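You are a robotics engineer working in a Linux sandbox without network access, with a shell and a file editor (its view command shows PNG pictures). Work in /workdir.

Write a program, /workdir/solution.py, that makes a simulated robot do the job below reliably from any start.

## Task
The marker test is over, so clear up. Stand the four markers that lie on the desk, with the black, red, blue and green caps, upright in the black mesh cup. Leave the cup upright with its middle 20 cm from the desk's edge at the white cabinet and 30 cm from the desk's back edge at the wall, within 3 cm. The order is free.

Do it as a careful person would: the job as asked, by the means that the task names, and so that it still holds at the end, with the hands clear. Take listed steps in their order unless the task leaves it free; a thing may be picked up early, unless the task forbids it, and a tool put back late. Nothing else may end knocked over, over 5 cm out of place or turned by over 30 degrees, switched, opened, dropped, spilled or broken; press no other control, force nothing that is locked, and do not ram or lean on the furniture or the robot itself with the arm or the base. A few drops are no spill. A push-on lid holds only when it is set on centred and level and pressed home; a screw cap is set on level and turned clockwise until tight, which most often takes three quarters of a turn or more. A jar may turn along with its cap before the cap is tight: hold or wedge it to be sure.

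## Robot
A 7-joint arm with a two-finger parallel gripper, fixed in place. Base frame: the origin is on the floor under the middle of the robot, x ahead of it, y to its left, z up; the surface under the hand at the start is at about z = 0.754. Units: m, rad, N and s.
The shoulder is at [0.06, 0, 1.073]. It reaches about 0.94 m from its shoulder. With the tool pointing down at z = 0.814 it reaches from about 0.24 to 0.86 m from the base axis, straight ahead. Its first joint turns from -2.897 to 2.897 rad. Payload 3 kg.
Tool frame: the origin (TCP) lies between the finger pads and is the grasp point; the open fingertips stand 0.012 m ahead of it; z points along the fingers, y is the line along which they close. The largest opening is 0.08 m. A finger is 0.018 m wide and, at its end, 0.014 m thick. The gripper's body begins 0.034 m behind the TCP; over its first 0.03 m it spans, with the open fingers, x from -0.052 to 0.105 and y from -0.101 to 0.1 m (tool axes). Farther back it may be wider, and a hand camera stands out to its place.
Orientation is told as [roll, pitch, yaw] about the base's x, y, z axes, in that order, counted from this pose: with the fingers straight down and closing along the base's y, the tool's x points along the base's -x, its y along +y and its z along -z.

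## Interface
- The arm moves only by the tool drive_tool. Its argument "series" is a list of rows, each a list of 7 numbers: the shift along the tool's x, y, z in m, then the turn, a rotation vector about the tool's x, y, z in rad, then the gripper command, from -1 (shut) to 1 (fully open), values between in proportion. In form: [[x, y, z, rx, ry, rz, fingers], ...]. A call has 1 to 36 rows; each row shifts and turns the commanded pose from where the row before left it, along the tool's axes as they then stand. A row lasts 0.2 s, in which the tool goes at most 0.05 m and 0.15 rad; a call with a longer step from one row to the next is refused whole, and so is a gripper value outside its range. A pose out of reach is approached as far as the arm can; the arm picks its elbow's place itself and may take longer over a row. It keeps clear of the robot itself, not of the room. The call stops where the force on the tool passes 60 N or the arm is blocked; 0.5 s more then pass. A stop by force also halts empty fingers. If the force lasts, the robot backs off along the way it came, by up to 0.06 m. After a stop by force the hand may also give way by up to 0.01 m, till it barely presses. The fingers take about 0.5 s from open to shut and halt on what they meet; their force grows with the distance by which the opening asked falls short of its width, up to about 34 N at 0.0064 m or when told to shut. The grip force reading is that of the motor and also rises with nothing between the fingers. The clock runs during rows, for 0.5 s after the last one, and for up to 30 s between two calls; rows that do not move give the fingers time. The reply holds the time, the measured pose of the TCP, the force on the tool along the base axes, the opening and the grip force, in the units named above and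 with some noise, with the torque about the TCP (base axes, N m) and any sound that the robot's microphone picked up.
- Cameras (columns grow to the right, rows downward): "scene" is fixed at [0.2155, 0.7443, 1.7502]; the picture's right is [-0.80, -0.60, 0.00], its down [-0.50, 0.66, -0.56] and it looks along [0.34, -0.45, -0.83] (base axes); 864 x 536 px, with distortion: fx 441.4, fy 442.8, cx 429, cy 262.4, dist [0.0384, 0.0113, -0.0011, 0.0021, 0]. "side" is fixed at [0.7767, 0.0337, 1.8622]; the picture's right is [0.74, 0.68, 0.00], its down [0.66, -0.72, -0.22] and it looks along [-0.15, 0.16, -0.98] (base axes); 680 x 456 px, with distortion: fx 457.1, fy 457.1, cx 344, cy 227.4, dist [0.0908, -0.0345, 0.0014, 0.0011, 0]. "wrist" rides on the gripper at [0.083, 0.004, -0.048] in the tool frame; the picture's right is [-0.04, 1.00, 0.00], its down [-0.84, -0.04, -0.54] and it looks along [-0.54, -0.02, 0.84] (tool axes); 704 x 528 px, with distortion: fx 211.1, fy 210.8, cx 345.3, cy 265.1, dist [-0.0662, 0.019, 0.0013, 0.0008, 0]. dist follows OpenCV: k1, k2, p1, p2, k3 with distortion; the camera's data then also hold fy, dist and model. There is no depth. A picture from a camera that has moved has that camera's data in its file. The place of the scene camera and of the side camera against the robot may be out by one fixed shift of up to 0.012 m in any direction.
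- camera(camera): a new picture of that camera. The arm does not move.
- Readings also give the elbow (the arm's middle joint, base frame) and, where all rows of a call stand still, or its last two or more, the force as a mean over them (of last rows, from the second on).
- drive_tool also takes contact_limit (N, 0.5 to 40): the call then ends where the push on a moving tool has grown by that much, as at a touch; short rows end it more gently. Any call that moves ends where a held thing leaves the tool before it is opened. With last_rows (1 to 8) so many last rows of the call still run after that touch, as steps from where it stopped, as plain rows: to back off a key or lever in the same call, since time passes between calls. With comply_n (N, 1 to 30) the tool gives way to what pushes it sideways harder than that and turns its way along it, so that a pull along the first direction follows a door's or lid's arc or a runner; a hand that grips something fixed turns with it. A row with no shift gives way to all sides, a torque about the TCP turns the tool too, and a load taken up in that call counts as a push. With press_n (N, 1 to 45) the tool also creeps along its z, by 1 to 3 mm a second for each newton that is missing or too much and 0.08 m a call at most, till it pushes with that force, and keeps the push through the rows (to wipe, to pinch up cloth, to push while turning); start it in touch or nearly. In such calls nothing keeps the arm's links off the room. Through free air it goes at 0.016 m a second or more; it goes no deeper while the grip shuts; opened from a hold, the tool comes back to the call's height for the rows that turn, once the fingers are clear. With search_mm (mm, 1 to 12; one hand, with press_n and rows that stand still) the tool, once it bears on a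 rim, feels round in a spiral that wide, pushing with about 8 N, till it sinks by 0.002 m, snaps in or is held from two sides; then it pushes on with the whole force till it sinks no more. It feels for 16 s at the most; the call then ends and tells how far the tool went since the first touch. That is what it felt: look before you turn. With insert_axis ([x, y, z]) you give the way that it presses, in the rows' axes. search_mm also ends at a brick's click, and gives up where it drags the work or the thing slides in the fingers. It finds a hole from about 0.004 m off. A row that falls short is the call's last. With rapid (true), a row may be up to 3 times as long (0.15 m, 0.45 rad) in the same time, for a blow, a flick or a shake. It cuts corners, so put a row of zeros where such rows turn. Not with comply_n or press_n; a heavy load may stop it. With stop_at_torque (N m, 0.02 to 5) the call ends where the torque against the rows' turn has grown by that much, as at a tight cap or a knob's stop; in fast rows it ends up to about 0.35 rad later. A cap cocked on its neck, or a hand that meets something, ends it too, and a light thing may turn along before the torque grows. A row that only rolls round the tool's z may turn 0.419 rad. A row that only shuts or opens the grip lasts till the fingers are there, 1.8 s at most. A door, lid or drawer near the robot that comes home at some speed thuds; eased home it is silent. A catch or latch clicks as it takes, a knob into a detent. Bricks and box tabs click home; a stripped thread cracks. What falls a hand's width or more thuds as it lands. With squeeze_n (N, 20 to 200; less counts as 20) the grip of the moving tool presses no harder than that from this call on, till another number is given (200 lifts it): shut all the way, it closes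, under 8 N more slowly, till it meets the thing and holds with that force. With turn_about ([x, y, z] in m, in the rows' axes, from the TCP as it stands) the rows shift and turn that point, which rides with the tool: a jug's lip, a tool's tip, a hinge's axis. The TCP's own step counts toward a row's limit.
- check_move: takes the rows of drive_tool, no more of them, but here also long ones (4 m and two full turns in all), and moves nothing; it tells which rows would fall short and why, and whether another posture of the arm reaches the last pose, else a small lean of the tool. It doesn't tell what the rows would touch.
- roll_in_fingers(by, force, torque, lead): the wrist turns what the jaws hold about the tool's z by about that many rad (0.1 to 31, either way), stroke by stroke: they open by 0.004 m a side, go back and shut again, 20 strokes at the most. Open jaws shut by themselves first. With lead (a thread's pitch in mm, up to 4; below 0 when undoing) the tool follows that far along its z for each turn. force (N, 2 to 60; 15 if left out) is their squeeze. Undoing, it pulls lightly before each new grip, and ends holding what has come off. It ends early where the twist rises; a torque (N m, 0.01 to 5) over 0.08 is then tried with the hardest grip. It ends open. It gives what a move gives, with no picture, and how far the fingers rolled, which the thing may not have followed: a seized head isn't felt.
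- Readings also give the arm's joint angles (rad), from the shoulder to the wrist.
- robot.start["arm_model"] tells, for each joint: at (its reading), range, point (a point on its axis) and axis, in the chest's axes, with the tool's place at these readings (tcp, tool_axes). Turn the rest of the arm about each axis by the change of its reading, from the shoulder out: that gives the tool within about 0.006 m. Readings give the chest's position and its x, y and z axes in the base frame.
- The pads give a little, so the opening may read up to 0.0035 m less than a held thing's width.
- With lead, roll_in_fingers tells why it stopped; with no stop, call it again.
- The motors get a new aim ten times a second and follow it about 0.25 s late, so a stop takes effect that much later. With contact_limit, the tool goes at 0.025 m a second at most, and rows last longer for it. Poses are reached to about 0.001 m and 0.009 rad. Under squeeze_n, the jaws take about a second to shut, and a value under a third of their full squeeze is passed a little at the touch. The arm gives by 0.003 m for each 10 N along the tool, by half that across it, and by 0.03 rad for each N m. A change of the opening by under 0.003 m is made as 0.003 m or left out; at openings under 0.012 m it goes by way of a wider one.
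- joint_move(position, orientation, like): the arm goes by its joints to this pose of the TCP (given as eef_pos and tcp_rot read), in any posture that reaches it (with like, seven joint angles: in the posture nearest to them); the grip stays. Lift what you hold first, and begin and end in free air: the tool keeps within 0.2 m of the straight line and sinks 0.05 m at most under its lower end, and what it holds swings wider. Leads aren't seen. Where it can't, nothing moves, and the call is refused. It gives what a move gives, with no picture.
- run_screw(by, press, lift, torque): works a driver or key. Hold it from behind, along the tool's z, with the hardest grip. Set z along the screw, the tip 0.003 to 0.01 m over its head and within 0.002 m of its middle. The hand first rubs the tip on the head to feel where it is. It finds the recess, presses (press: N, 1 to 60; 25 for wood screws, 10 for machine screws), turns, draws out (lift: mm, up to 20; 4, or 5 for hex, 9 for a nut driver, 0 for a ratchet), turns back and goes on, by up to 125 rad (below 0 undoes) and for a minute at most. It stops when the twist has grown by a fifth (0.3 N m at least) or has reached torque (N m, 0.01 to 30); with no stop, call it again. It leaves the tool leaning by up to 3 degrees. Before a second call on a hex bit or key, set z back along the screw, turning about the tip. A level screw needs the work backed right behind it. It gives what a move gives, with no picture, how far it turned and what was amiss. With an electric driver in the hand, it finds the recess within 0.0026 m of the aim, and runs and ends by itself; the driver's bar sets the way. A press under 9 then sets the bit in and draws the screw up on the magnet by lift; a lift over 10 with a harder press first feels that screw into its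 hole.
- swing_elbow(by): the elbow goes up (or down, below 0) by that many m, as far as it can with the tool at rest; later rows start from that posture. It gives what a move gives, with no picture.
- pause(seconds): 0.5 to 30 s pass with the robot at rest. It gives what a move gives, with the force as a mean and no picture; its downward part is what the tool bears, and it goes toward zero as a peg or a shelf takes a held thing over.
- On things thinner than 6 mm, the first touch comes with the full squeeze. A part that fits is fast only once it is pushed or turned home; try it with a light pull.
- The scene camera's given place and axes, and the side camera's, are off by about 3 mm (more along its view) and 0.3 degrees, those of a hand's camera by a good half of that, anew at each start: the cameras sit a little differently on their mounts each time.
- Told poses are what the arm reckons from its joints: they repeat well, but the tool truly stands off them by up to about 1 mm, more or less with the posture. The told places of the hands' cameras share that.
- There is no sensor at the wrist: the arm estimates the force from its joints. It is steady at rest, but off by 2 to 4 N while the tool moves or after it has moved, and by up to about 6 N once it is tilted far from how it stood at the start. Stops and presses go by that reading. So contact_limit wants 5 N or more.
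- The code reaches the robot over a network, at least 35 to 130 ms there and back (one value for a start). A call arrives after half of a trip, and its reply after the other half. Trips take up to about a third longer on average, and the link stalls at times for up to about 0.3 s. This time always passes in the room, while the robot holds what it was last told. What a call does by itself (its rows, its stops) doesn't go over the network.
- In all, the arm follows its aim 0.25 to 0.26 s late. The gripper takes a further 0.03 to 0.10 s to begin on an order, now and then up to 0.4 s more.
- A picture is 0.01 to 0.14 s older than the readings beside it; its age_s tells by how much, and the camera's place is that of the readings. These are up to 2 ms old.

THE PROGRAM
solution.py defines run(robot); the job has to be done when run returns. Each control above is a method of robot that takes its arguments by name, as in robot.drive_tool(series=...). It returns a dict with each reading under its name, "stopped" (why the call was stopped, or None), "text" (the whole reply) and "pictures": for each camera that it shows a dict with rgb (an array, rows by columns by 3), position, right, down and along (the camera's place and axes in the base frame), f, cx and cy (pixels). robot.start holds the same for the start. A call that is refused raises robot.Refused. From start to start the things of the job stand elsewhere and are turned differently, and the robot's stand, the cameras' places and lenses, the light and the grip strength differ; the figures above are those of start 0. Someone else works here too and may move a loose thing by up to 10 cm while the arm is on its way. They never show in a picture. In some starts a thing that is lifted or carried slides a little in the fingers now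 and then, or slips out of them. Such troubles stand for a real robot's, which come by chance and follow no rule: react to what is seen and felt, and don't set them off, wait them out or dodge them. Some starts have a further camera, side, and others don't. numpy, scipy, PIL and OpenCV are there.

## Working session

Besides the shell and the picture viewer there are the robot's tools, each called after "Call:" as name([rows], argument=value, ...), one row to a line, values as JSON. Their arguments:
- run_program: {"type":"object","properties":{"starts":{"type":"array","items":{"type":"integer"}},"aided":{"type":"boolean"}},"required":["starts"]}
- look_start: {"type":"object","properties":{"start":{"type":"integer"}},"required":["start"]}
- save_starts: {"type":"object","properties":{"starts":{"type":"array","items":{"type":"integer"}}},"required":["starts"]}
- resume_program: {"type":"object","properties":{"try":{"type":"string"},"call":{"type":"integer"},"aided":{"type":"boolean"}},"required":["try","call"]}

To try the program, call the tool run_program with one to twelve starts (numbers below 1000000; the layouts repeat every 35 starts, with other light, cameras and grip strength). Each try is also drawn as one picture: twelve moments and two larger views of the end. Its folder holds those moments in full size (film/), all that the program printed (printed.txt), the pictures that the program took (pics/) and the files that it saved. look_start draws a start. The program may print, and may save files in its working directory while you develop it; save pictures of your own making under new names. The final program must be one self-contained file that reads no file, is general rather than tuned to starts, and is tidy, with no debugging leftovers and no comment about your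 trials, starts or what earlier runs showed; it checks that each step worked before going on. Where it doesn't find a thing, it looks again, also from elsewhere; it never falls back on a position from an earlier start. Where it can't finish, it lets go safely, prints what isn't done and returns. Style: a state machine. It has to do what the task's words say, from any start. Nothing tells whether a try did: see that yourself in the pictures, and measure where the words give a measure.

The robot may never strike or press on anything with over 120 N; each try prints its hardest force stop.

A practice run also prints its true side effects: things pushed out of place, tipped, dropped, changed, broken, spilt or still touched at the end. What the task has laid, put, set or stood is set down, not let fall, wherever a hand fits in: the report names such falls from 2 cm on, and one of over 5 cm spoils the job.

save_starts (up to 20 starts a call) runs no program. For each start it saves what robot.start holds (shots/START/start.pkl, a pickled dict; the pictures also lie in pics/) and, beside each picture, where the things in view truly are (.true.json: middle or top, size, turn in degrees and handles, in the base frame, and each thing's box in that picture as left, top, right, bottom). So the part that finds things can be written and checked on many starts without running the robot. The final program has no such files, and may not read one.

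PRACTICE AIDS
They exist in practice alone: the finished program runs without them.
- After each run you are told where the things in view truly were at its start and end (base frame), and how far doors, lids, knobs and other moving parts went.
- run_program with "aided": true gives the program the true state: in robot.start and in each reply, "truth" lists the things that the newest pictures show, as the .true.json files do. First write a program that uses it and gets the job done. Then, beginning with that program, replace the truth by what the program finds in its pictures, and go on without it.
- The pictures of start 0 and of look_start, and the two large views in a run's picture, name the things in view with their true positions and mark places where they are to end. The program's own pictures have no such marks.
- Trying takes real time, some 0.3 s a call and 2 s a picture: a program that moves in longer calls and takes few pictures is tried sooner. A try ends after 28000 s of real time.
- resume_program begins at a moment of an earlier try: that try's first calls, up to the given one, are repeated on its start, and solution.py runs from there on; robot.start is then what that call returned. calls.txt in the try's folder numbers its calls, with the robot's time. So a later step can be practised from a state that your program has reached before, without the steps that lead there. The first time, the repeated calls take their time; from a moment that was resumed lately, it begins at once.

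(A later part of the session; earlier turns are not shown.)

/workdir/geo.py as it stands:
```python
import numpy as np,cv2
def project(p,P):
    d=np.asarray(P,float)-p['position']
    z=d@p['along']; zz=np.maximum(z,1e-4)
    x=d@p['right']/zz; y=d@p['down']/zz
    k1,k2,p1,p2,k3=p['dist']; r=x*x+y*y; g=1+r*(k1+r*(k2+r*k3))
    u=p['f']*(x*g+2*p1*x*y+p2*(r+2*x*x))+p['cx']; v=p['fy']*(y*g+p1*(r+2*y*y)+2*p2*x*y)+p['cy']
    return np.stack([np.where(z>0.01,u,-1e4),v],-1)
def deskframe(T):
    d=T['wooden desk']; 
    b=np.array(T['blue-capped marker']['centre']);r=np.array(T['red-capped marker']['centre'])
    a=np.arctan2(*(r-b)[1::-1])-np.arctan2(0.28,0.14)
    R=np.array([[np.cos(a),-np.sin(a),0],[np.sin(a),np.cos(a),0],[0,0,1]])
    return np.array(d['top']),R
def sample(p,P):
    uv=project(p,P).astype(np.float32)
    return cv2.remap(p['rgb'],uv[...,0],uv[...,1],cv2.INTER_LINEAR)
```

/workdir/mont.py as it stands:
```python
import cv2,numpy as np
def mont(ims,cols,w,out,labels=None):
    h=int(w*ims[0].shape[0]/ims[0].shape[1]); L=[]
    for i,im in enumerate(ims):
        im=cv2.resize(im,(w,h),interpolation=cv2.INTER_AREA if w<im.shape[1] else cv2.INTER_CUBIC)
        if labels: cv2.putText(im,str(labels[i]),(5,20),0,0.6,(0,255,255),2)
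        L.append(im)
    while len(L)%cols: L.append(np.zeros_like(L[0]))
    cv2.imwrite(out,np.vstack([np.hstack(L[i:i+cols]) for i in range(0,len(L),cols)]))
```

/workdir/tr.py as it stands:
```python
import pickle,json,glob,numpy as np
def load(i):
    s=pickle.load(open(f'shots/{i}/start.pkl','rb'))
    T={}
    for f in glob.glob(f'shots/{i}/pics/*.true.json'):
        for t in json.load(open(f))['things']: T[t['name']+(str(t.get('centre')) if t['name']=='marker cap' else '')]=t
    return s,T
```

View /workdir/v/a.jpg

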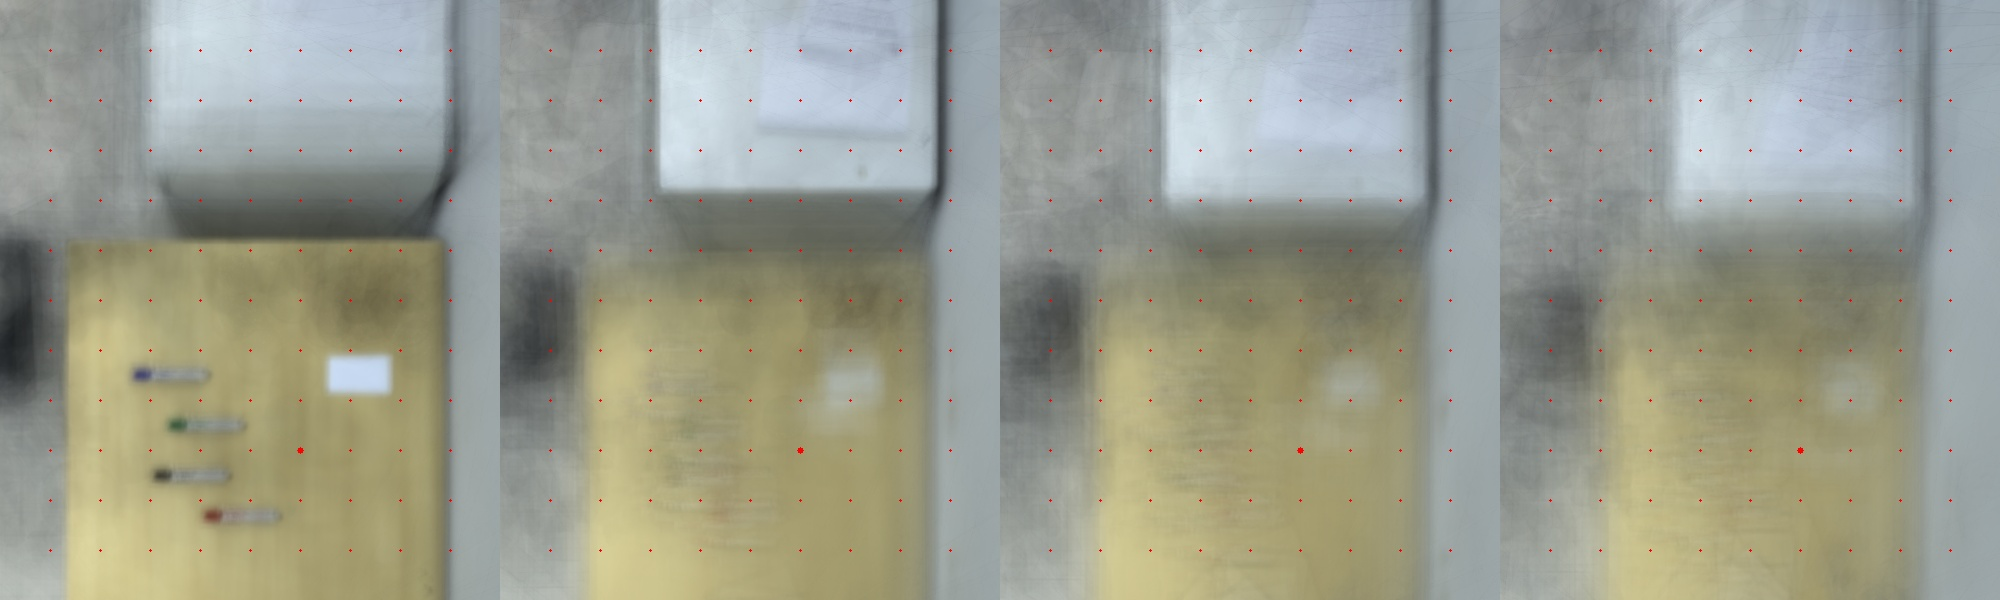

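```bash
cd /workdir; cat > kin.py <<'E'
import numpy as np
from scipy.spatial.transform import Rotation as Rot
def rot(axis,a):
    x,y,z=axis; K=np.array([[0,-z,y],[z,0,-x],[-y,x,0]])
    return np.eye(3)+np.sin(a)*K+(1-np.cos(a))*K@K
class Arm:
    def __init__(s,st):
        m=st['arm_model']; s.q0=np.array(m['at']); s.rng=np.array(m['range']); c=np.array(st['chest position'])
        s.pt=np.array(m['point'])+c; s.ax=np.array(m['axis']); s.ax/=np.linalg.norm(s.ax,axis=1)[:,None]
        s.tcp=np.array(m['tcp'])+c; s.R=Rot.from_matrix(np.array(m['tool_axes']).T).as_matrix()
    def fk(s,q):
        R=np.eye(3);t=np.zeros(3);P=[];A=[]
        for i in range(7):
            P.append(R@s.pt[i]+t);A.append(R@s.ax[i])
            r=rot(s.ax[i],q[i]-s.q0[i]); t=t+R@(s.pt[i]-r@s.pt[i]); R=R@r
        return R@s.tcp+t,R@s.R,np.array(P),np.array(A)
    def ik(s,p,R,q,n=60):
        q=np.array(q,float); mid=s.rng.mean(1)
        for k in range(n):
            t,Rc,P,A=s.fk(q)
            e=np.r_[p-t,0.3*Rot.from_matrix(R@Rc.T).as_rotvec()]
            J=np.vstack([np.cross(A,t-P).T,0.3*A.T])
            Ji=J.T@np.linalg.inv(J@J.T+1e-4*np.eye(6))
            z=np.zeros(7); z[2]=-0.2*q[2]*(k<n-15)
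            dq=Ji@e+z-Ji@J@z
            q=np.clip(q+dq*min(1,0.4/(abs(dq).max()+1e-9)),s.rng[:,0],s.rng[:,1])
        return q,np.linalg.norm(e)
R0=np.diag([-1.,1,-1])
def hand(head,tilt,flip=False):
    return rot([0,0,1],head)@rot([0,1,0],-tilt)@R0@rot([0,0,1],np.pi*flip)
E
python -c "
from tr import *; from geo import *; from kin import *
np.set_printoptions(precision=2,suppress=True,linewidth=200)
for i in [0,13,18,20,23,29,32,33]:
    s,T=load(i); a=Arm(s); o,R=deskframe(T); h=np.arctan2(R[1,0],R[0,0])
    print(i,'base in desk',R.T@(-o))
    for c in ['blue','red']:
        p=np.array(T[c+'-capped marker']['centre'])-0.03*R[:,0]
        q=np.array([np.arctan2(p[1],p[0]-.06),0.3,0,2,0,1.2,-2.8])
        print('  ',c,'A',*a.ik(p,hand(h,0.55,1),q),end='')
        q[6]=0;print(' B',*a.ik(p,hand(h,0.3,0),q))
    g=o+R@[-0.01,-0.22,0.11]; hg=np.arctan2(g[1],g[0]-.06)
    for dh in [-0.7,0,0.7]:
        q=np.array([hg,0.3,0,2,0,0.5,0]); print('   ins',dh,*a.ik(g,hand(hg+dh,1.02),q),*a.ik(g+[0,0,.16],hand(hg+dh,1.02),q))
    c=np.array(T['mesh pen cup']['centre'])+[0,0,0.035]; hg=np.arctan2(c[1],c[0]-.06)
    print('   cup',np.hypot(c[1],c[0]-.06),[(t,a.ik(c,hand(hg,t),[hg,0.8,0,1,0,1,0])[0][3].round(2).item()) for t in [0,.1,.2,.3,.4,.5]])
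"
```

```text
0 base in desk [-0.74 -0.35 -0.75]
   blue A [ 0.98  0.62 -0.19  2.68  0.5  -0.58 -2.82] 0.008994356088366996 B [ 0.92  0.48 -0.23  2.65  0.37 -0.23  0.31] 2.8124422564724947e-16
   red A [ 0.87  0.89 -0.1   1.64 -0.98  0.36 -1.47] 2.7455589030568796e-16 B [ 0.84  0.89 -0.05  1.61 -0.39  0.45  1.11] 5.268324239562545e-16
   ins -0.7 [ 1.37  1.23 -1.04  2.04  0.57 -0.1   0.85] 2.615719022814743e-16 [ 0.34  0.29 -0.01  1.99 -1.56  0.64  2.04] 5.050030573176926e-16
   ins 0 [ 0.24  0.75 -0.    2.13  0.   -0.58  0.  ] 0.06764053149541126 [ 0.24  0.35 -0.    2.23  0.   -0.47 -0.  ] 8.956847036767445e-16
   ins 0.7 [-0.88  1.23  1.04  2.04 -0.57 -0.1  -0.85] 5.283605843922815e-16 [ 0.15  0.28  0.01  1.99  1.56  0.64 -2.04] 3.267472154508639e-16
   cup 0.8764776095257654 [(0, 0.2), (0.1, 0.26), (0.2, 0.37), (0.3, 0.53), (0.4, 0.55), (0.5, 0.85)]
13 base in desk [-0.66 -0.32 -0.76]
   blue A [ 1.34  0.63 -0.39  2.91  0.33 -0.58 -2.48] 0.05302142060749278 B [ 0.92  0.42 -0.09  2.87  0.44 -0.4   0.32] 2.738001714952033e-16
   red A [ 1.01  0.74 -0.13  1.9  -1.21  0.33 -1.19] 2.584702995612691e-16 B [ 0.98  0.73 -0.09  1.92 -0.51  0.32  1.28] 3.454304579595182e-16
   ins -0.7 [ 1.52  1.11 -0.95  2.26  0.93 -0.24  0.52] 1.3322385228821384e-16 [ 0.39  0.08 -0.01  2.26 -1.63  0.65  2.08] 0.018368890787875694
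   ins 0 [ 0.29  0.63  0.    2.43  0.   -0.58 -0.  ] 0.1347103431821477 [ 0.29  0.18 -0.    2.51  0.   -0.57 -0.  ] 6.293968896953166e-16
   ins 0.7 [-0.95  1.11  0.95  2.26 -0.93 -0.24 -0.52] 4.789157456074118e-16 [ 0.18  0.08  0.01  2.26  1.63  0.65 -2.14] 4.3526882714282033e-16
   cup 0.8459225732890688 [(0, 0.29), (0.1, 0.29), (0.2, 0.47), (0.3, 0.9), (0.4, 1.06), (0.5, 1.17)]
18 base in desk [-0.76 -0.37 -0.74]
   blue A [ 0.82  0.67 -0.17  2.59  0.51 -0.58 -2.86] 0.0036567288262639498 B [ 0.78  0.55 -0.23  2.58  0.29 -0.22  0.37] 8.412212921745609e-16
   red A [ 0.76  0.97 -0.1   1.54 -0.92  0.37 -1.54] 1.289111206444271e-16 B [ 0.72  0.98 -0.05  1.49 -0.36  0.48  1.07] 6.716851577932187e-16
   ins -0.7 [ 1.22  1.28 -1.04  1.95  0.49 -0.07  0.94] 4.522327391421115e-16 [ 0.24  0.36 -0.02  1.92 -1.56  0.63  2.04] 3.5618100159708536e-16
   ins 0 [ 0.14  0.82 -0.    2.03  0.   -0.58  0.  ] 0.056179623331328844 [ 0.14  0.43 -0.    2.15  0.   -0.46 -0.  ] 2.578015760331726e-16
   ins 0.7 [-0.93  1.28  1.04  1.95 -0.49 -0.07 -0.94] 3.293573597528374e-16 [ 0.05  0.36  0.02  1.92  1.56  0.63 -2.04] 5.567489739216755e-16
   cup 0.5807064662977329 [(0, 2.1), (0.1, 2.18), (0.2, 2.24), (0.3, 2.3), (0.4, 2.34), (0.5, 2.38)]
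20 base in desk [-0.56 -0.65 -0.76]
   blue A [ 1.39  0.58 -0.03  2.14 -1.18  0.55 -0.82] 4.890016970562745e-16 B [ 1.38  0.57 -0.08  2.18 -0.71  0.36  1.86] 7.791555232868355e-16
   red A [ 1.49  1.44 -0.37  0.61 -0.17  0.97 -1.7 ] 0.04204756240555719 B [ 1.4   1.41 -0.21  0.58 -0.06  1.04  1.28] 0.05180631917188409
   ins -0.7 [ 2.02  1.2  -1.03  2.11  0.67 -0.13  0.76] 4.1109578738054016e-16 [ 0.95  0.22 -0.01  2.07 -1.58  0.64  2.06] 5.115525060649562e-16
   ins 0 [ 0.85  0.71 -0.    2.22  0.   -0.58  0.  ] 0.08441682573672812 [ 0.85  0.3  -0.    2.31  0.   -0.49 -0.  ] 4.751448617092611e-16
   ins 0.7 [-0.32  1.2   1.03  2.11 -0.68 -0.13 -0.76] 2.3238953419851313e-16 [ 0.76  0.22  0.01  2.07  1.58  0.64 -2.06] 4.836191229235745e-16
   cup 0.816122539818623 [(0, 0.54), (0.1, 0.81), (0.2, 1.04), (0.3, 1.19), (0.4, 1.3), (0.5, 1.38)]
23 base in desk [-0.66 -0.36 -0.75]
   blue A [-0.67  0.64 -0.27  2.8   0.27 -0.58 -2.69] 0.059588665646066685 B [-0.92  0.48 -0.09  2.75  0.33 -0.36  0.23] 6.155051634732363e-16
   red A [-0.63  0.82 -0.26  1.83 -1.06  0.21 -1.35] 8.042811246639178e-16 B [-0.76  0.8  -0.09  1.83 -0.43  0.32  1.13] 4.664143782944561e-16
   ins -0.7 [-0.26  1.23 -1.    2.1   0.72 -0.14  0.73] 5.07328735009363e-16 [-1.33  0.24 -0.01  2.08 -1.61  0.64  2.08] 0.006529152402407774
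   ins 0 [-1.42  0.73 -0.    2.21 -0.   -0.58  0.  ] 0.0932776423766306 [-1.42  0.32  0.    2.32 -0.   -0.52  0.  ] 3.294546908212793e-16
   ins 0.7 [-2.58  1.22  1.    2.1  -0.72 -0.14 -0.73] 5.683012322601072e-16 [-1.52  0.24  0.02  2.08  1.61  0.64 -2.1 ] 2.2673869171439985e-16
   cup 0.7045970479642957 [(0, 1.55), (0.1, 1.65), (0.2, 1.74), (0.3, 1.82), (0.4, 1.88), (0.5, 1.93)]
29 base in desk [-0.73 -0.28 -0.74]
   blue A [ 0.86  0.66 -0.26  2.81  0.2  -0.58 -2.71] 0.07893609234472386 B [ 0.59  0.49 -0.07  2.77  0.26 -0.4   0.21] 4.515562832758641e-16
   red A [ 1.13  0.85 -0.45  1.9  -0.87  0.08 -1.47] 5.105476166776276e-16 B [ 0.84  0.79 -0.11  1.87 -0.43  0.27  1.1 ] 6.119693343914971e-16
   ins -0.7 [ 1.32  1.24 -1.    2.09  0.73 -0.14  0.73] 5.797507031314407e-16 [ 0.25  0.25 -0.01  2.07 -1.62  0.64  2.08] 0.0101092683928149
   ins 0 [ 0.16  0.75  0.    2.2  -0.   -0.58  0.  ] 0.09536528278876644 [ 0.16  0.34  0.    2.31 -0.   -0.53  0.  ] 4.0210824931169013e-16
   ins 0.7 [-0.99  1.24  1.    2.09 -0.73 -0.14 -0.73] 3.9466231447898514e-16 [ 0.06  0.25  0.02  2.07  1.62  0.64 -2.11] 4.81925251155208e-16
   cup 0.9000988834567011 [(0, 0.2), (0.1, 0.21), (0.2, 0.28), (0.3, 0.39), (0.4, 0.54), (0.5, 0.82)]
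32 base in desk [-0.76 -0.28 -0.75]
   blue A [ 1.52  0.64 -0.15  2.63  0.39 -0.58 -2.89] 0.01403955499868643 B [ 1.47  0.52 -0.19  2.59  0.27 -0.23  0.27] 3.8681808781142665e-16
   red A [ 1.56  0.92 -0.13  1.61 -0.95  0.31 -1.55] 6.137547269920188e-16 B [ 1.51  0.93 -0.05  1.57 -0.36  0.44  1.01] 2.722636072405651e-16
   ins -0.7 [ 1.98  1.27 -1.05  1.93  0.38 -0.05  1.03] 3.0281957233245155e-16 [ 1.02  0.38 -0.02  1.87 -1.53  0.63  2.  ] 5.268704994282859e-16
   ins 0 [ 0.93  0.82 -0.    1.99  0.   -0.58  0.  ] 0.04181569671501363 [ 0.93  0.44 -0.    2.11  0.   -0.43 -0.  ] 3.5547409761723404e-16
   ins 0.7 [-0.12  1.27  1.05  1.93 -0.38 -0.05 -1.03] 7.637054782219325e-16 [ 0.84  0.38  0.02  1.87  1.53  0.63 -2.  ] 3.175774214507504e-16
   cup 0.7780134960269005 [(0, 1.03), (0.1, 1.21), (0.2, 1.34), (0.3, 1.44), (0.4, 1.52), (0.5, 1.59)]
33 base in desk [-0.69 -0.44 -0.75]
   blue A [ 1.71  0.71 -0.56  2.64  0.42 -0.37 -2.36] 1.7026164900824434e-16 B [ 1.41  0.53 -0.41  2.61  0.27 -0.14  0.69] 1.802427539181072e-16
   red A [ 1.06  0.98 -0.06  1.47 -0.88  0.51 -1.47] 4.734004866967558e-16 B [ 1.04  1.   -0.04  1.42 -0.38  0.58  1.22] 6.018486815313085e-16
   ins -0.7 [ 1.63  1.22 -1.01  2.1   0.72 -0.14  0.73] 5.601022742033594e-16 [ 0.56  0.23 -0.01  2.08 -1.6   0.64  2.08] 0.005269679424039136
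   ins 0 [ 0.46  0.73 -0.    2.22  0.   -0.58  0.  ] 0.09305030690665865 [ 0.46  0.31 -0.    2.32  0.   -0.52 -0.  ] 4.021111468375066e-16
   ins 0.7 [-0.7   1.22  1.01  2.1  -0.72 -0.14 -0.73] 5.480066443789409e-16 [ 0.37  0.23  0.01  2.08  1.6   0.64 -2.09] 3.961162185772685e-16
   cup 0.8528634122765498 [(0, 0.27), (0.1, 0.4), (0.2, 0.68), (0.3, 0.77), (0.4, 0.98), (0.5, 1.1)]
```

```bash
cd /workdir; cat kin.py > solution.py; cat >> solution.py <<'E'
import time
def rpy(R): return Rot.from_matrix(R@R0.T).as_euler('xyz').tolist()
def Rof(r): return Rot.from_euler('xyz',r['tcp_rot']).as_matrix()@R0
def run(robot):
    np.set_printoptions(precision=4,suppress=True,linewidth=200)
    s=robot.start; a=Arm(s)
    print([m for m in dir(robot) if m[0]!='_']); print(s['truth'])
    r=robot.drive_tool(series=[[0,0,-0.03,0,0,0,1]]*2); print(list(r),list(r['pictures']),r['text'])
    r=robot.drive_tool(series=[[0,0,0,0,0,0,1]]); print(r['eef_pos'],r['tcp_rot'])
    r=robot.drive_tool(series=[[0,0,0,0,0,0,0]]); print(r['eef_pos'],r['tcp_rot'],r['width'],r['time_s'])
    c=robot.check_move(series=[[0,0,-0.03,0,0,0,1]]); print({k:v for k,v in c.items()})
    c=robot.check_move(series=[[-0.1,0,0,0,0,0,1],[-0.7,0,0,0,0,0,1]]); print({k:v for k,v in c.items()})
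    for p,R in [([0.70,0.1,1.55],hand(0.3,1.57)@rot([0,0,1],1.57)),([0.70,0.1,1.55],hand(0.3,1.3))]:
        q,e=a.ik(np.array(p),R,r['joint angles']); print('ik',q,e)
        try:
            r=robot.joint_move(position=p,orientation=rpy(R),like=q.tolist()); print(r['text']); print(Rof(r)-R)
            print(a.fk(r['joint angles'])[:2])
        except robot.Refused as e: print(e)
        c=robot.camera(camera='side'); print(list(c),c['text']); robot.camera(camera='scene'); robot.camera(camera='wrist')
E
```

```text
(no output)
```

Call:
run_program(starts=[0], aided=true)

```text
start 0: the program ran to its end; ended at 8 s after 13 calls; force stops 0; side effects: none; picture: runs/003_start0/film.png
truly, at the start (base frame, m): mesh pen cup middle [0.933, 0.078, 0.805], turned 107.0 degrees; wooden desk top [0.722, 0.385, 0.754], turned -88.0 degrees; black-capped marker middle [0.501, 0.426, 0.762], turned -88.0 degrees; red-capped marker middle [0.598, 0.51, 0.762], turned -88.0 degrees; blue-capped marker middle [0.47, 0.224, 0.762], turned -88.0 degrees; green-capped marker middle [0.535, 0.327, 0.762], turned -88.0 degrees; marker cap middle [0.41, 0.222, 0.763], turned -88.0 degrees
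truly, at the end (base frame, m): mesh pen cup middle [0.933, 0.078, 0.805], turned 107.0 degrees; wooden desk top [0.722, 0.385, 0.754], turned -88.0 degrees; black-capped marker middle [0.501, 0.426, 0.762], turned -88.0 degrees; red-capped marker middle [0.598, 0.51, 0.762], turned -88.0 degrees; blue-capped marker middle [0.47, 0.224, 0.762], turned -88.0 degrees; green-capped marker middle [0.535, 0.327, 0.762], turned -88.0 degrees
ar posture reaches the last pose from here)', 'would fall short': 'row 2 (row 2: the arm is stretched; short by 0.513 m and 0.0 rad; no clear posture reaches the last pose from here)', 'truth': [{'name': 'mesh pen cup', 'centre': [0.933, 0.078, 0.805], 'size': [0.089, 0.089, 0.101], 'yaw': 107.0, 'tilt': 0, 'foot_top_z': [0.754, 0.855]}, {'name': 'wooden desk', 'top': [0.722, 0.385, 0.754], 'size': [0.78, 0.42], 'yaw': -88.0}, {'name': 'black-capped marker', 'centre': [0.501, 0.426, 0.762], 'size': [0.016, 0.016, 0.138], 'yaw': -88.0, 'tilt': 90, 'foot_top_z': [0.754, 0.77]}, {'name': 'red-capped marker', 'centre': [0.598, 0.51, 0.762], 'size': [0.016, 0.016, 0.138], 'yaw': -88.0, 'tilt': 90, 'foot_top_z': [0.754, 0.77]}, {'name': 'blue-capped marker', 'centre': [0.47, 0.224, 0.762], 'size': [0.016, 0.016, 0.138], 'yaw': -88.0, 'tilt': 90, 'foot_top_z': [0.754, 0.77]}, {'name': 'green-capped marker', 'centre': [0.535, 0.327, 0.762], 'size': [0.016, 0.016, 0.138], 'yaw': -88.0, 'tilt': 90, 'foot_top_z': [0.754, 0.77]}], 'pictures': {}}
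ik [ 0.239  -0.087   0.0032  1.6122  0.8937  0.0741  0.678 ] 6.726910220138573e-16
time_s: 5.5
eef_pos: [0.7002, 0.0997, 1.5507]
tcp_rot: [1.567, 0.0, -1.271]
force: [0.0, 0.6, -2.4]
moment: [-0.04, -0.17, 0.16]
width: 0.0401
grasp_force: 0.0
joint angles: [0.154, -0.086, 0.08, 1.607, 0.901, 0.084, 0.679]
elbow: [0.1131, 0.0149, 1.395]
chest position: [0.0001, -0.0001, 1.0729]
chest axes: [[1.0, 0.0, 0.0], [0.0, 1.0, 0.0], [0.0, 0.0, 1.0]]
[[ 0.0002  0.0031  0.0001]
 [ 0.0001  0.0001 -0.0002]
 [ 0.0008 -0.     -0.003 ]]
(array([0.7004, 0.0991, 1.5509]), array([[-0.2952,  0.0031,  0.9554],
       [ 0.9554,  0.0002,  0.2952],
       [ 0.0007,  1.    , -0.0031]]))
['stopped', 'text', 'taken', 'truth', 'pictures'] taken
ik [ 0.1522 -0.0901  0.0002  1.5328  0.3508  0.4249 -0.3614] 6.674949805576813e-16
time_s: 8.0
eef_pos: [0.7, 0.0998, 1.5499]
tcp_rot: [-0.011, -1.3, 0.311]
force: [0.7, -0.2, -0.7]
moment: [0.07, 0.0, 0.2]
width: 0.0401
grasp_force: 0.1
joint angles: [0.134, -0.091, 0.017, 1.534, 0.354, 0.424, -0.367]
elbow: [0.1129, 0.009, 1.3951]
chest position: [0.0001, -0.0001, 1.0729]
chest axes: [[1.0, 0.0, 0.0], [0.0, 1.0, 0.0], [0.0, 0.0, 1.0]]
[[ 0.0009 -0.0004  0.0001]
 [-0.0028 -0.0001 -0.0004]
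 [ 0.     -0.0029  0.    ]]
(array([0.6998, 0.0997, 1.55  ]), array([[-0.2538, -0.2957,  0.921 ],
       [-0.0823,  0.9553,  0.284 ],
       [-0.9637, -0.0038, -0.2668]]))
['stopped', 'text', 'taken', 'truth', 'pictures'] taken
```

```bash
cd /workdir; ls runs/003_start0 runs/003_start0/pics; cut -c1-420 runs/003_start0/printed.txt | head -19; cat runs/003_start0/calls.txt | cut -c1-200; python -c "
from mont import *
import glob
f=sorted(glob.glob('runs/003_start0/pics/*side.png'))[-2:]+sorted(glob.glob('runs/003_start0/pics/*scene.png'))[-2:]
mont([cv2.imread(x) for x in f],2,760,'v/a.jpg')"
```

```text
runs/003_start0:
calls.txt
film
film.png
pics
printed.txt
solution.py

runs/003_start0/pics:
000_scene.json
000_scene.png
000_side.json
000_side.png
000_wrist.json
000_wrist.png
008_side.json
008_side.png
009_scene.json
009_scene.png
010_wrist.json
010_wrist.png
012_side.json
012_side.png
013_scene.json
013_scene.png
014_wrist.json
014_wrist.png
['Refused', 'start']
[{'name': 'mesh pen cup', 'centre': [0.933, 0.078, 0.805], 'size': [0.089, 0.089, 0.101], 'yaw': 107.0, 'tilt': 0, 'foot_top_z': [0.754, 0.855]}, {'name': 'wooden desk', 'top': [0.722, 0.385, 0.754], 'size': [0.78, 0.42], 'yaw': -88.0}, {'name': 'black-capped marker', 'centre': [0.501, 0.426, 0.762], 'size': [0.016, 0.016, 0.138], 'yaw': -88.0, 'tilt': 90, 'foot_top_z': [0.754, 0.77]}, {'name': 'red-capped marker', '
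['stopped', 'text', 'time_s', 'eef_pos', 'tcp_rot', 'force', 'moment', 'width', 'grasp_force', 'joint angles', 'elbow', "joints allow a turn about the tool's z of", 'chest position', 'chest axes', 'truth', 'pictures'] [] time_s: 1.0
eef_pos: [0.5028, 0.0062, 1.1912]
tcp_rot: [0.0, -0.002, 0.0]
force: [1.0, 1.4, 0.0]
moment: [-0.09, 0.24, 0.05]
width: 0.08
grasp_force: 0.1
joint angles: [0.012, -0.374, 0.002, 2.154, 0.0, 1.358, 0.014]
elbow: [0.021, -0.0, 1.397]
joints allow a turn about the tool's z of: [2.967, -3.84]
chest position: [0.0002, -0.0001, 1.0729]
chest axes: [[1.0, 0.0, -0.0001], [0.0, 1.0, 0.0], [0.0001, 0.0, 1.0]]
[0.5028, 0.0062, 1.1911] [0.0, -0.002, 0.0]
[0.5028, 0.0062, 1.1916] [0.0, -0.002, 0.0] 0.0401 2.8
{'stopped': None, 'text': 'every row is in reach', 'every row is in reach': '', 'truth': [{'name': 'mesh pen cup', 'centre': [0.933, 0.078, 0.805], 'size': [0.089, 0.089, 0.101], 'yaw': 107.0, 'tilt': 0, 'foot_top_z': [0.754, 0.855]}, {'name': 'wooden desk', 'top': [0.722, 0.385, 0.754], 'size': [0.78, 0.42], 'yaw': -88.0}, {'name': 'black-capped marker', 'centre': [0.501, 0.426, 0.762], 'size': [0.016, 0.016, 0.138]
{'stopped': None, 'text': 'would fall short: row 2 (row 2: the arm is stretched; short by 0.513 m and 0.0 rad; no clear posture reaches the last pose from here)', 'would fall short': 'row 2 (row 2: the arm is stretched; short by 0.513 m and 0.0 rad; no clear posture reaches the last pose from here)', 'truth': [{'name': 'mesh pen cup', 'centre': [0.933, 0.078, 0.805], 'size': [0.089, 0.089, 0.101], 'yaw': 107.0, 'tilt
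ik [ 0.239  -0.087   0.0032  1.6122  0.8937  0.0741  0.678 ] 6.726910220138573e-16
1 1.0 s drive_tool
2 1.8 s drive_tool
3 2.8 s drive_tool
4 2.9 s check_move
5 3.0 s check_move
6 5.5 s joint_move
7 5.6 s camera
8 5.7 s camera
9 5.8 s camera
10 8.0 s joint_move
11 8.1 s camera
12 8.2 s camera
13 8.3 s camera
```

View /workdir/v/a.jpg

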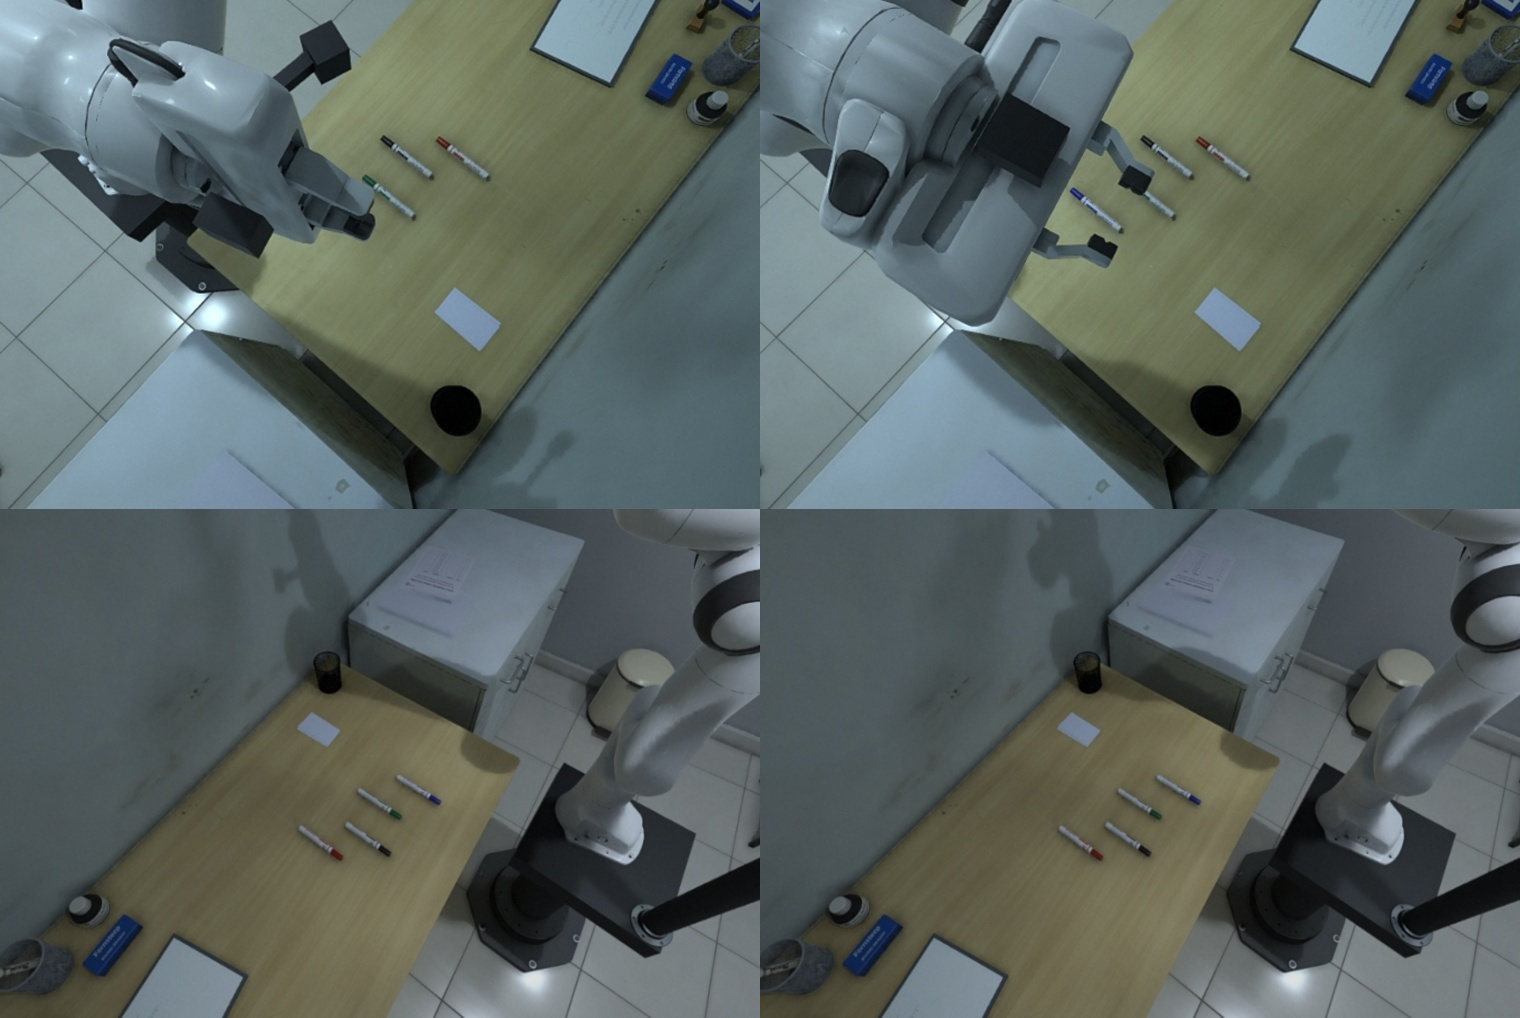

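```bash
cd /workdir; cat >> geo.py <<'E'
import json
def loadpic(f):
    p=json.load(open(f.replace('.png','.json')))
    for k in ['position','right','down','along','dist']: p[k]=np.array(p[k])
    p['rgb']=np.ascontiguousarray(cv2.imread(f)[...,::-1]); return p
E
python -c "
from geo import *; from kin import *
def view(f,t,e,plane,off):
    p=loadpic(f); R=Rot.from_euler('xyz',e).as_matrix()@R0
    res=0.0004; a=np.arange(-0.12,0.12,res); z=np.arange(-0.2,0.03,res); A,Z=np.meshgrid(a,z)
    L=np.stack([A,A*0+off,Z],-1) if plane=='x' else np.stack([A*0+off,A,Z],-1)
    im=cv2.convertScaleAbs(sample(p,L@R.T+t)[...,::-1],alpha=1.6)
    for i in np.arange(-0.1,0.11,0.01):
        for j in np.arange(-0.19,0.021,0.01):
            big=round(i*100)%5==0 and round(j*100)%5==0
            cv2.circle(im,(int(round((i+.12)/res)),int(round((j+.2)/res))),3 if big else 1,(0,0,255),-1)
    return im
cv2.imwrite('v/a.jpg',np.hstack([view('runs/003_start0/pics/008_side.png',[0.7002, 0.0997, 1.5507],[1.567, 0.0, -1.271],'x',0),view('runs/003_start0/pics/012_side.png',[0.7, 0.0998, 1.5499],[-0.011, -1.3, 0.311],'y',0)]))
"
```

```text
(no output)
```

View /workdir/v/a.jpg

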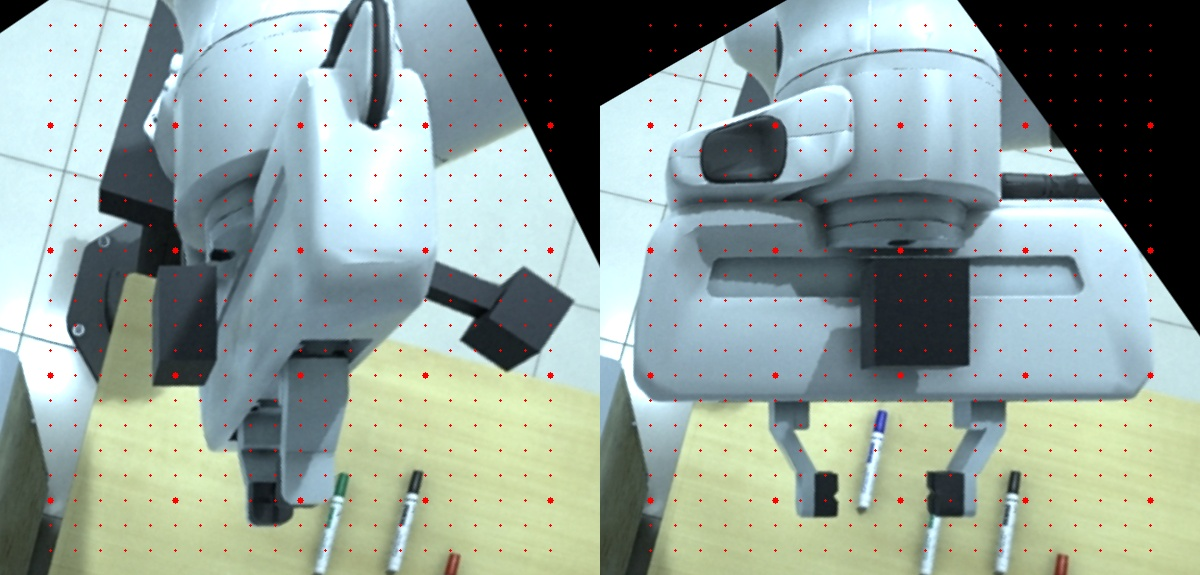

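```bash
cd /workdir; python -c "
from tr import *; from geo import *; from kin import *
np.set_printoptions(precision=2,suppress=True,linewidth=200)
def best(a,p,R):
    hg=np.arctan2(p[1],p[0]-.06); b=None
    for j5,j7 in [(-1.3,-1),(-1.3,1.5),(1.3,-2),(1.3,1),(0,0),(0,-3)]:
        q,e=a.ik(p,R,[hg,0.6,0,1.7,j5,0.8,j7],40)
        if e<1e-4:
            m=np.minimum(q-a.rng[:,0],a.rng[:,1]-q).min()
            if b is None or m-0.3*abs(q[2])>b[0]: b=(m-0.3*abs(q[2]),q)
    return b
for i in [13,18]:
    s,T=load(i); a=Arm(s); o,R=deskframe(T); h=np.arctan2(R[1,0],R[0,0])
    g=o+R@[-0.01,-0.22,0.11]; hg=np.arctan2(g[1],g[0]-.06); print(i,np.degrees(hg-h))
    for dh in [-120,-100,-80,-60,-45,45,60,80,100]:
        print(dh,end=' ')
        for flip in [0,1]:
            for dz in [0,.15]:
                b=best(a,g+[0,0,dz],hand(hg+np.radians(dh),1.13,flip)); print('AB'[flip],None if b is None else b[1],end=' ')
        print()
C=[]
for i in range(40):
    s,T=load(i); p=s['pictures']['wrist']; R=Rot.from_euler('xyz',s['tcp_rot']).as_matrix()@R0
    C.append(np.r_[R.T@(p['position']-s['eef_pos'])*100,R.T@p['along'],p['f'],p['dist'][:2]])
print(np.min(C,0),np.max(C,0))
"
```

```text
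13 10.41620015736674
-120 A None A None B [ 0.53  0.94  0.    1.3  -0.73  1.8  -0.62] B [ 0.55  0.72 -0.    1.3  -0.77  1.97 -0.76] 
-100 A None A None B [ 0.56  0.77  0.    1.63 -0.95  1.53 -0.66] B [ 0.58  0.52  0.    1.65 -0.95  1.67 -0.83] 
-80 A None A None B [ 0.56  0.62  0.    1.9  -1.23  1.27 -0.65] B [ 0.57  0.34  0.    1.94 -1.16  1.37 -0.88] 
-60 A [ 1.63  1.16 -1.19  2.2  -0.39  0.28  1.97] A None B [ 0.51  0.51 -0.    2.09 -1.58  1.04 -0.6 ] B [ 0.51  0.2   0.    2.15 -1.44  1.06 -0.89] 
-45 A [ 1.68  1.34 -1.12  2.31  0.5  -0.11  1.15] A [ 1.5   0.9  -1.07  1.86  2.37 -0.47 -1.18] B [ 0.46  0.45 -0.01  2.19 -1.9   0.89 -0.52] B [ 0.44  0.12 -0.    2.26 -1.7   0.83 -0.86] 
45 A [ 0.12  0.45 -0.    2.19  1.9   0.9  -2.62] A [ 0.13  0.12  0.    2.26  1.7   0.83 -2.28] B [0.11 0.45 0.01 2.19 1.9  0.89 0.52] B [0.13 0.12 0.   2.26 1.7  0.83 0.86] 
60 A [ 0.06  0.51  0.    2.09  1.58  1.04 -2.54] A [ 0.06  0.2  -0.    2.15  1.44  1.06 -2.25] B [0.06 0.51 0.   2.09 1.58 1.04 0.6 ] B [ 0.06  0.2  -0.    2.15  1.44  1.06  0.89] 
80 A [ 0.02  0.62 -0.    1.9   1.23  1.27 -2.49] A [ 0.    0.34 -0.    1.94  1.16  1.37 -2.26] B [ 0.01  0.62 -0.    1.9   1.23  1.27  0.65] B [ 0.    0.34 -0.    1.94  1.16  1.37  0.88] 
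100 A [ 0.01  0.77 -0.    1.63  0.95  1.53 -2.49] A [-0.01  0.52 -0.    1.65  0.95  1.67 -2.31] B [ 0.01  0.77 -0.    1.63  0.95  1.53  0.66] B [-0.    0.52 -0.    1.65  0.95  1.67  0.83] 
18 11.78510936217613
-120 A None A None B None B None 
-100 A None A None B [ 0.4   1.13 -0.    1.02 -0.97  1.65 -0.87] B [ 0.41  0.89 -0.    1.09 -0.98  1.75 -1.01] 
-80 A None A None B [ 0.38  0.9   0.    1.46 -1.21  1.31 -0.82] B [ 0.39  0.64  0.    1.52 -1.16  1.39 -1.  ] 
-60 A None A None B [ 0.34  0.76 -0.    1.71 -1.53  1.02 -0.76] B [ 0.34  0.48  0.    1.79 -1.41  1.05 -0.99] 
-45 A [ 1.29  1.41 -1.16  1.96  0.15  0.01  1.43] A None B [ 0.28  0.69 -0.01  1.82 -1.84  0.84 -0.67] B [ 0.27  0.4   0.    1.91 -1.65  0.8  -0.95] 
45 A [ 0.    0.69  0.01  1.82  1.83  0.83 -2.47] A [ 0.02  0.4   0.    1.91  1.65  0.8  -2.19] B [0.01 0.69 0.01 1.82 1.84 0.84 0.67] B [0.02 0.4  0.   1.91 1.65 0.8  0.95] 
60 A [-0.05  0.76  0.    1.71  1.53  1.02 -2.38] A [-0.05  0.48  0.    1.79  1.41  1.05 -2.15] B [-0.05  0.76  0.    1.71  1.53  1.02  0.76] B [-0.05  0.48 -0.    1.79  1.41  1.05  0.99] 
80 A [-0.09  0.9  -0.    1.46  1.21  1.31 -2.32] A [-0.1   0.64 -0.    1.52  1.16  1.39 -2.14] B [-0.09  0.9  -0.    1.46  1.21  1.31  0.82] B [-0.1   0.64 -0.    1.52  1.16  1.39  1.  ] 
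100 A [-0.11  1.13  0.    1.02  0.97  1.65 -2.28] A [-0.12  0.89  0.    1.09  0.98  1.75 -2.14] B [-0.11  1.13  0.    1.02  0.97  1.65  0.87] B [-0.12  0.89  0.    1.09  0.98  1.75  1.01] 
[  8.31  -0.48  -5.54  -0.63  -0.07   0.78 211.1   -0.13  -0.01] [  9.44   0.66  -4.9   -0.49   0.07   0.87 347.6   -0.05   0.05]
```

```bash
cd /workdir; cat kin.py > solution.py; cat >> solution.py <<'E'
UP=np.array([0,0,1.])
def rpy(R): return Rot.from_matrix(R@R0.T).as_euler('xyz').tolist()
def Rof(r): return Rot.from_euler('xyz',r['tcp_rot']).as_matrix()@R0
def dirv(h): return np.array([np.cos(h),np.sin(h),0])
class M:
    def __init__(s,robot):
        s.robot=robot; s.r=robot.start; s.a=Arm(s.r); s.g=1; s.T={}; s.note(s.r)
    def note(s,r,tag=None):
        for t in r.get('truth',[]): s.T[t['name']]=t
        if 'eef_pos' in r:
            s.r=r
            if tag: print(tag,r['time_s'],r['eef_pos'],'F',r['force'],'w',r['width'],r['grasp_force'],'q',r['joint angles'],r['stopped'],[ (k,v) for k,v in r.items() if k not in s.robot.start and not k.startswith('joints')])
    def pose(s): return np.array(s.r['eef_pos']),Rof(s.r)
    def jm(s,p,R,tag='jm'):
        hg=np.arctan2(p[1],p[0]-.06); b=None; a=s.a
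        for j5,j7 in [(-1.3,-1),(-1.3,1.5),(1.3,-2),(1.3,1),(0,0),(0,-3)]:
            q,e=a.ik(p,R,[hg,0.6,0,1.7,j5,0.8,j7],40)
            if e<1e-4:
                m=np.minimum(q-a.rng[:,0],a.rng[:,1]-q).min()
                if b is None or m-0.3*abs(q[2])>b[0]: b=(m-0.3*abs(q[2]),q)
        s.note(s.robot.joint_move(position=list(p),orientation=rpy(R),like=b[1].tolist()),tag)
    def line(s,p,R=None,step=0.02,tag='line',**k):
        p0,Rc=s.pose(); R=Rc if R is None else R
        w=Rot.from_matrix(Rc.T@R).as_rotvec(); n=max(1,int(np.ceil(max(np.linalg.norm(p-p0)/step,np.linalg.norm(w)/0.1))))
        rows=[]
        for i in range(n):
            rows.append([*(Rc.T@(p-p0)/n),*(w/n),s.g]); Rc=Rc@Rot.from_rotvec(w/n).as_matrix()
        s.note(s.robot.drive_tool(series=[[float(x) for x in r] for r in rows],**k),tag)
        print('    err',(s.pose()[0]-p)*1000,Rot.from_matrix(s.pose()[1]@R.T).as_rotvec())
    def grip(s,w):
        s.g=w/0.04-1; s.note(s.robot.drive_tool(series=[[0]*6+[s.g]]),'grip')
    def pic(s,*c):
        for x in c: s.note(s.robot.camera(camera=x))
def run(robot):
    np.set_printoptions(precision=4,suppress=True,linewidth=200)
    m=M(robot); d=m.T['wooden desk']; h=np.radians(d['yaw']+90); z=d['top'][2]
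    goal=np.array(d['top'])+rot(UP,h)@[-0.01,-0.22,0]
    c=np.array(m.T['mesh pen cup']['centre']); c[2]=z
    hc=np.arctan2(c[1],c[0]-.06); rr=np.hypot(c[1],c[0]-.06); t=np.clip((rr-0.76)*3.5,0,0.5)
    R=hand(hc,t); off=R[:,1]*0.042+UP*0.089
    m.jm(c+off-R[:,2]*0.12,R); m.pic('wrist'); 
    c=np.array(m.T['mesh pen cup']['centre']); c[2]=z
    m.g=-0.25; m.line(c+off-R[:,2]*0.05,R); m.pic('wrist')
    m.line(c+off,R); m.grip(0); m.pic('wrist'); print(m.T['mesh pen cup'])
    m.line(c+off+UP*0.015,R); m.pic('wrist');print(m.T['mesh pen cup'])
    m.line(goal+off+UP*0.015,R); m.pic('wrist');print(m.T['mesh pen cup'])
    m.line(goal+off-UP*0.004,R,step=0.003,contact_limit=6); m.grip(0.03); m.line(goal+off-R[:,2]*0.1,R); m.pic('wrist');print(m.T['mesh pen cup'],goal)
    hg=np.arctan2(goal[1],goal[0]-.06)-1.1
    th=np.radians(20)
    for name,(al,la) in zip(['blue','green','black','red'],[(0.023,0),(0,0.02),(0,-0.02),(-0.023,0)]):
        n=name+'-capped marker'
        p=np.array(m.T[n]['centre']); hm=np.radians(m.T[n]['yaw']+90); R=hand(hm,th)
        m.jm(p-R[:,2]*0.17,R); m.pic('wrist'); print(m.T[n])
        p=np.array(m.T[n]['centre']); hm=np.radians(m.T[n]['yaw']+90); R=hand(hm,th)
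        gp=p+dirv(hm)*(0.069-0.104)-R[:,2]*0.008
        m.g=0; m.line(gp+UP*0.05,R); m.pic('wrist'); m.line(gp,R); m.grip(0); m.pic('wrist')
        m.line(gp+UP*0.2,R); m.pic('wrist'); print(m.T[n])
        c=np.array(m.T['mesh pen cup']['centre']); c[2]=z
        R=hand(hg,np.pi/2-th,1); ip=c+dirv(hg)*al+dirv(hg+np.pi/2)*la+UP*(0.007+0.104)-R[:,2]*0.008
        m.jm(ip+UP*0.17,R); m.pic('wrist','scene'); print(m.T[n])
        m.line(ip+UP*0.01,R); m.pic('wrist'); print(m.T[n])
        m.line(ip-UP*0.008,R,step=0.002,contact_limit=5); m.pic('wrist'); print(m.T[n])
        m.grip(0.024); m.pic('wrist'); print(m.T[n])
        m.line(m.pose()[0]-R[:,2]*0.04,R); m.line(m.pose()[0]+UP*0.12,R); m.pic('wrist','scene')
        print([(k,v.get('centre'),v.get('tilt'),v.get('foot_top_z')) for k,v in m.T.items()])
E
```

```text
(no output)
```

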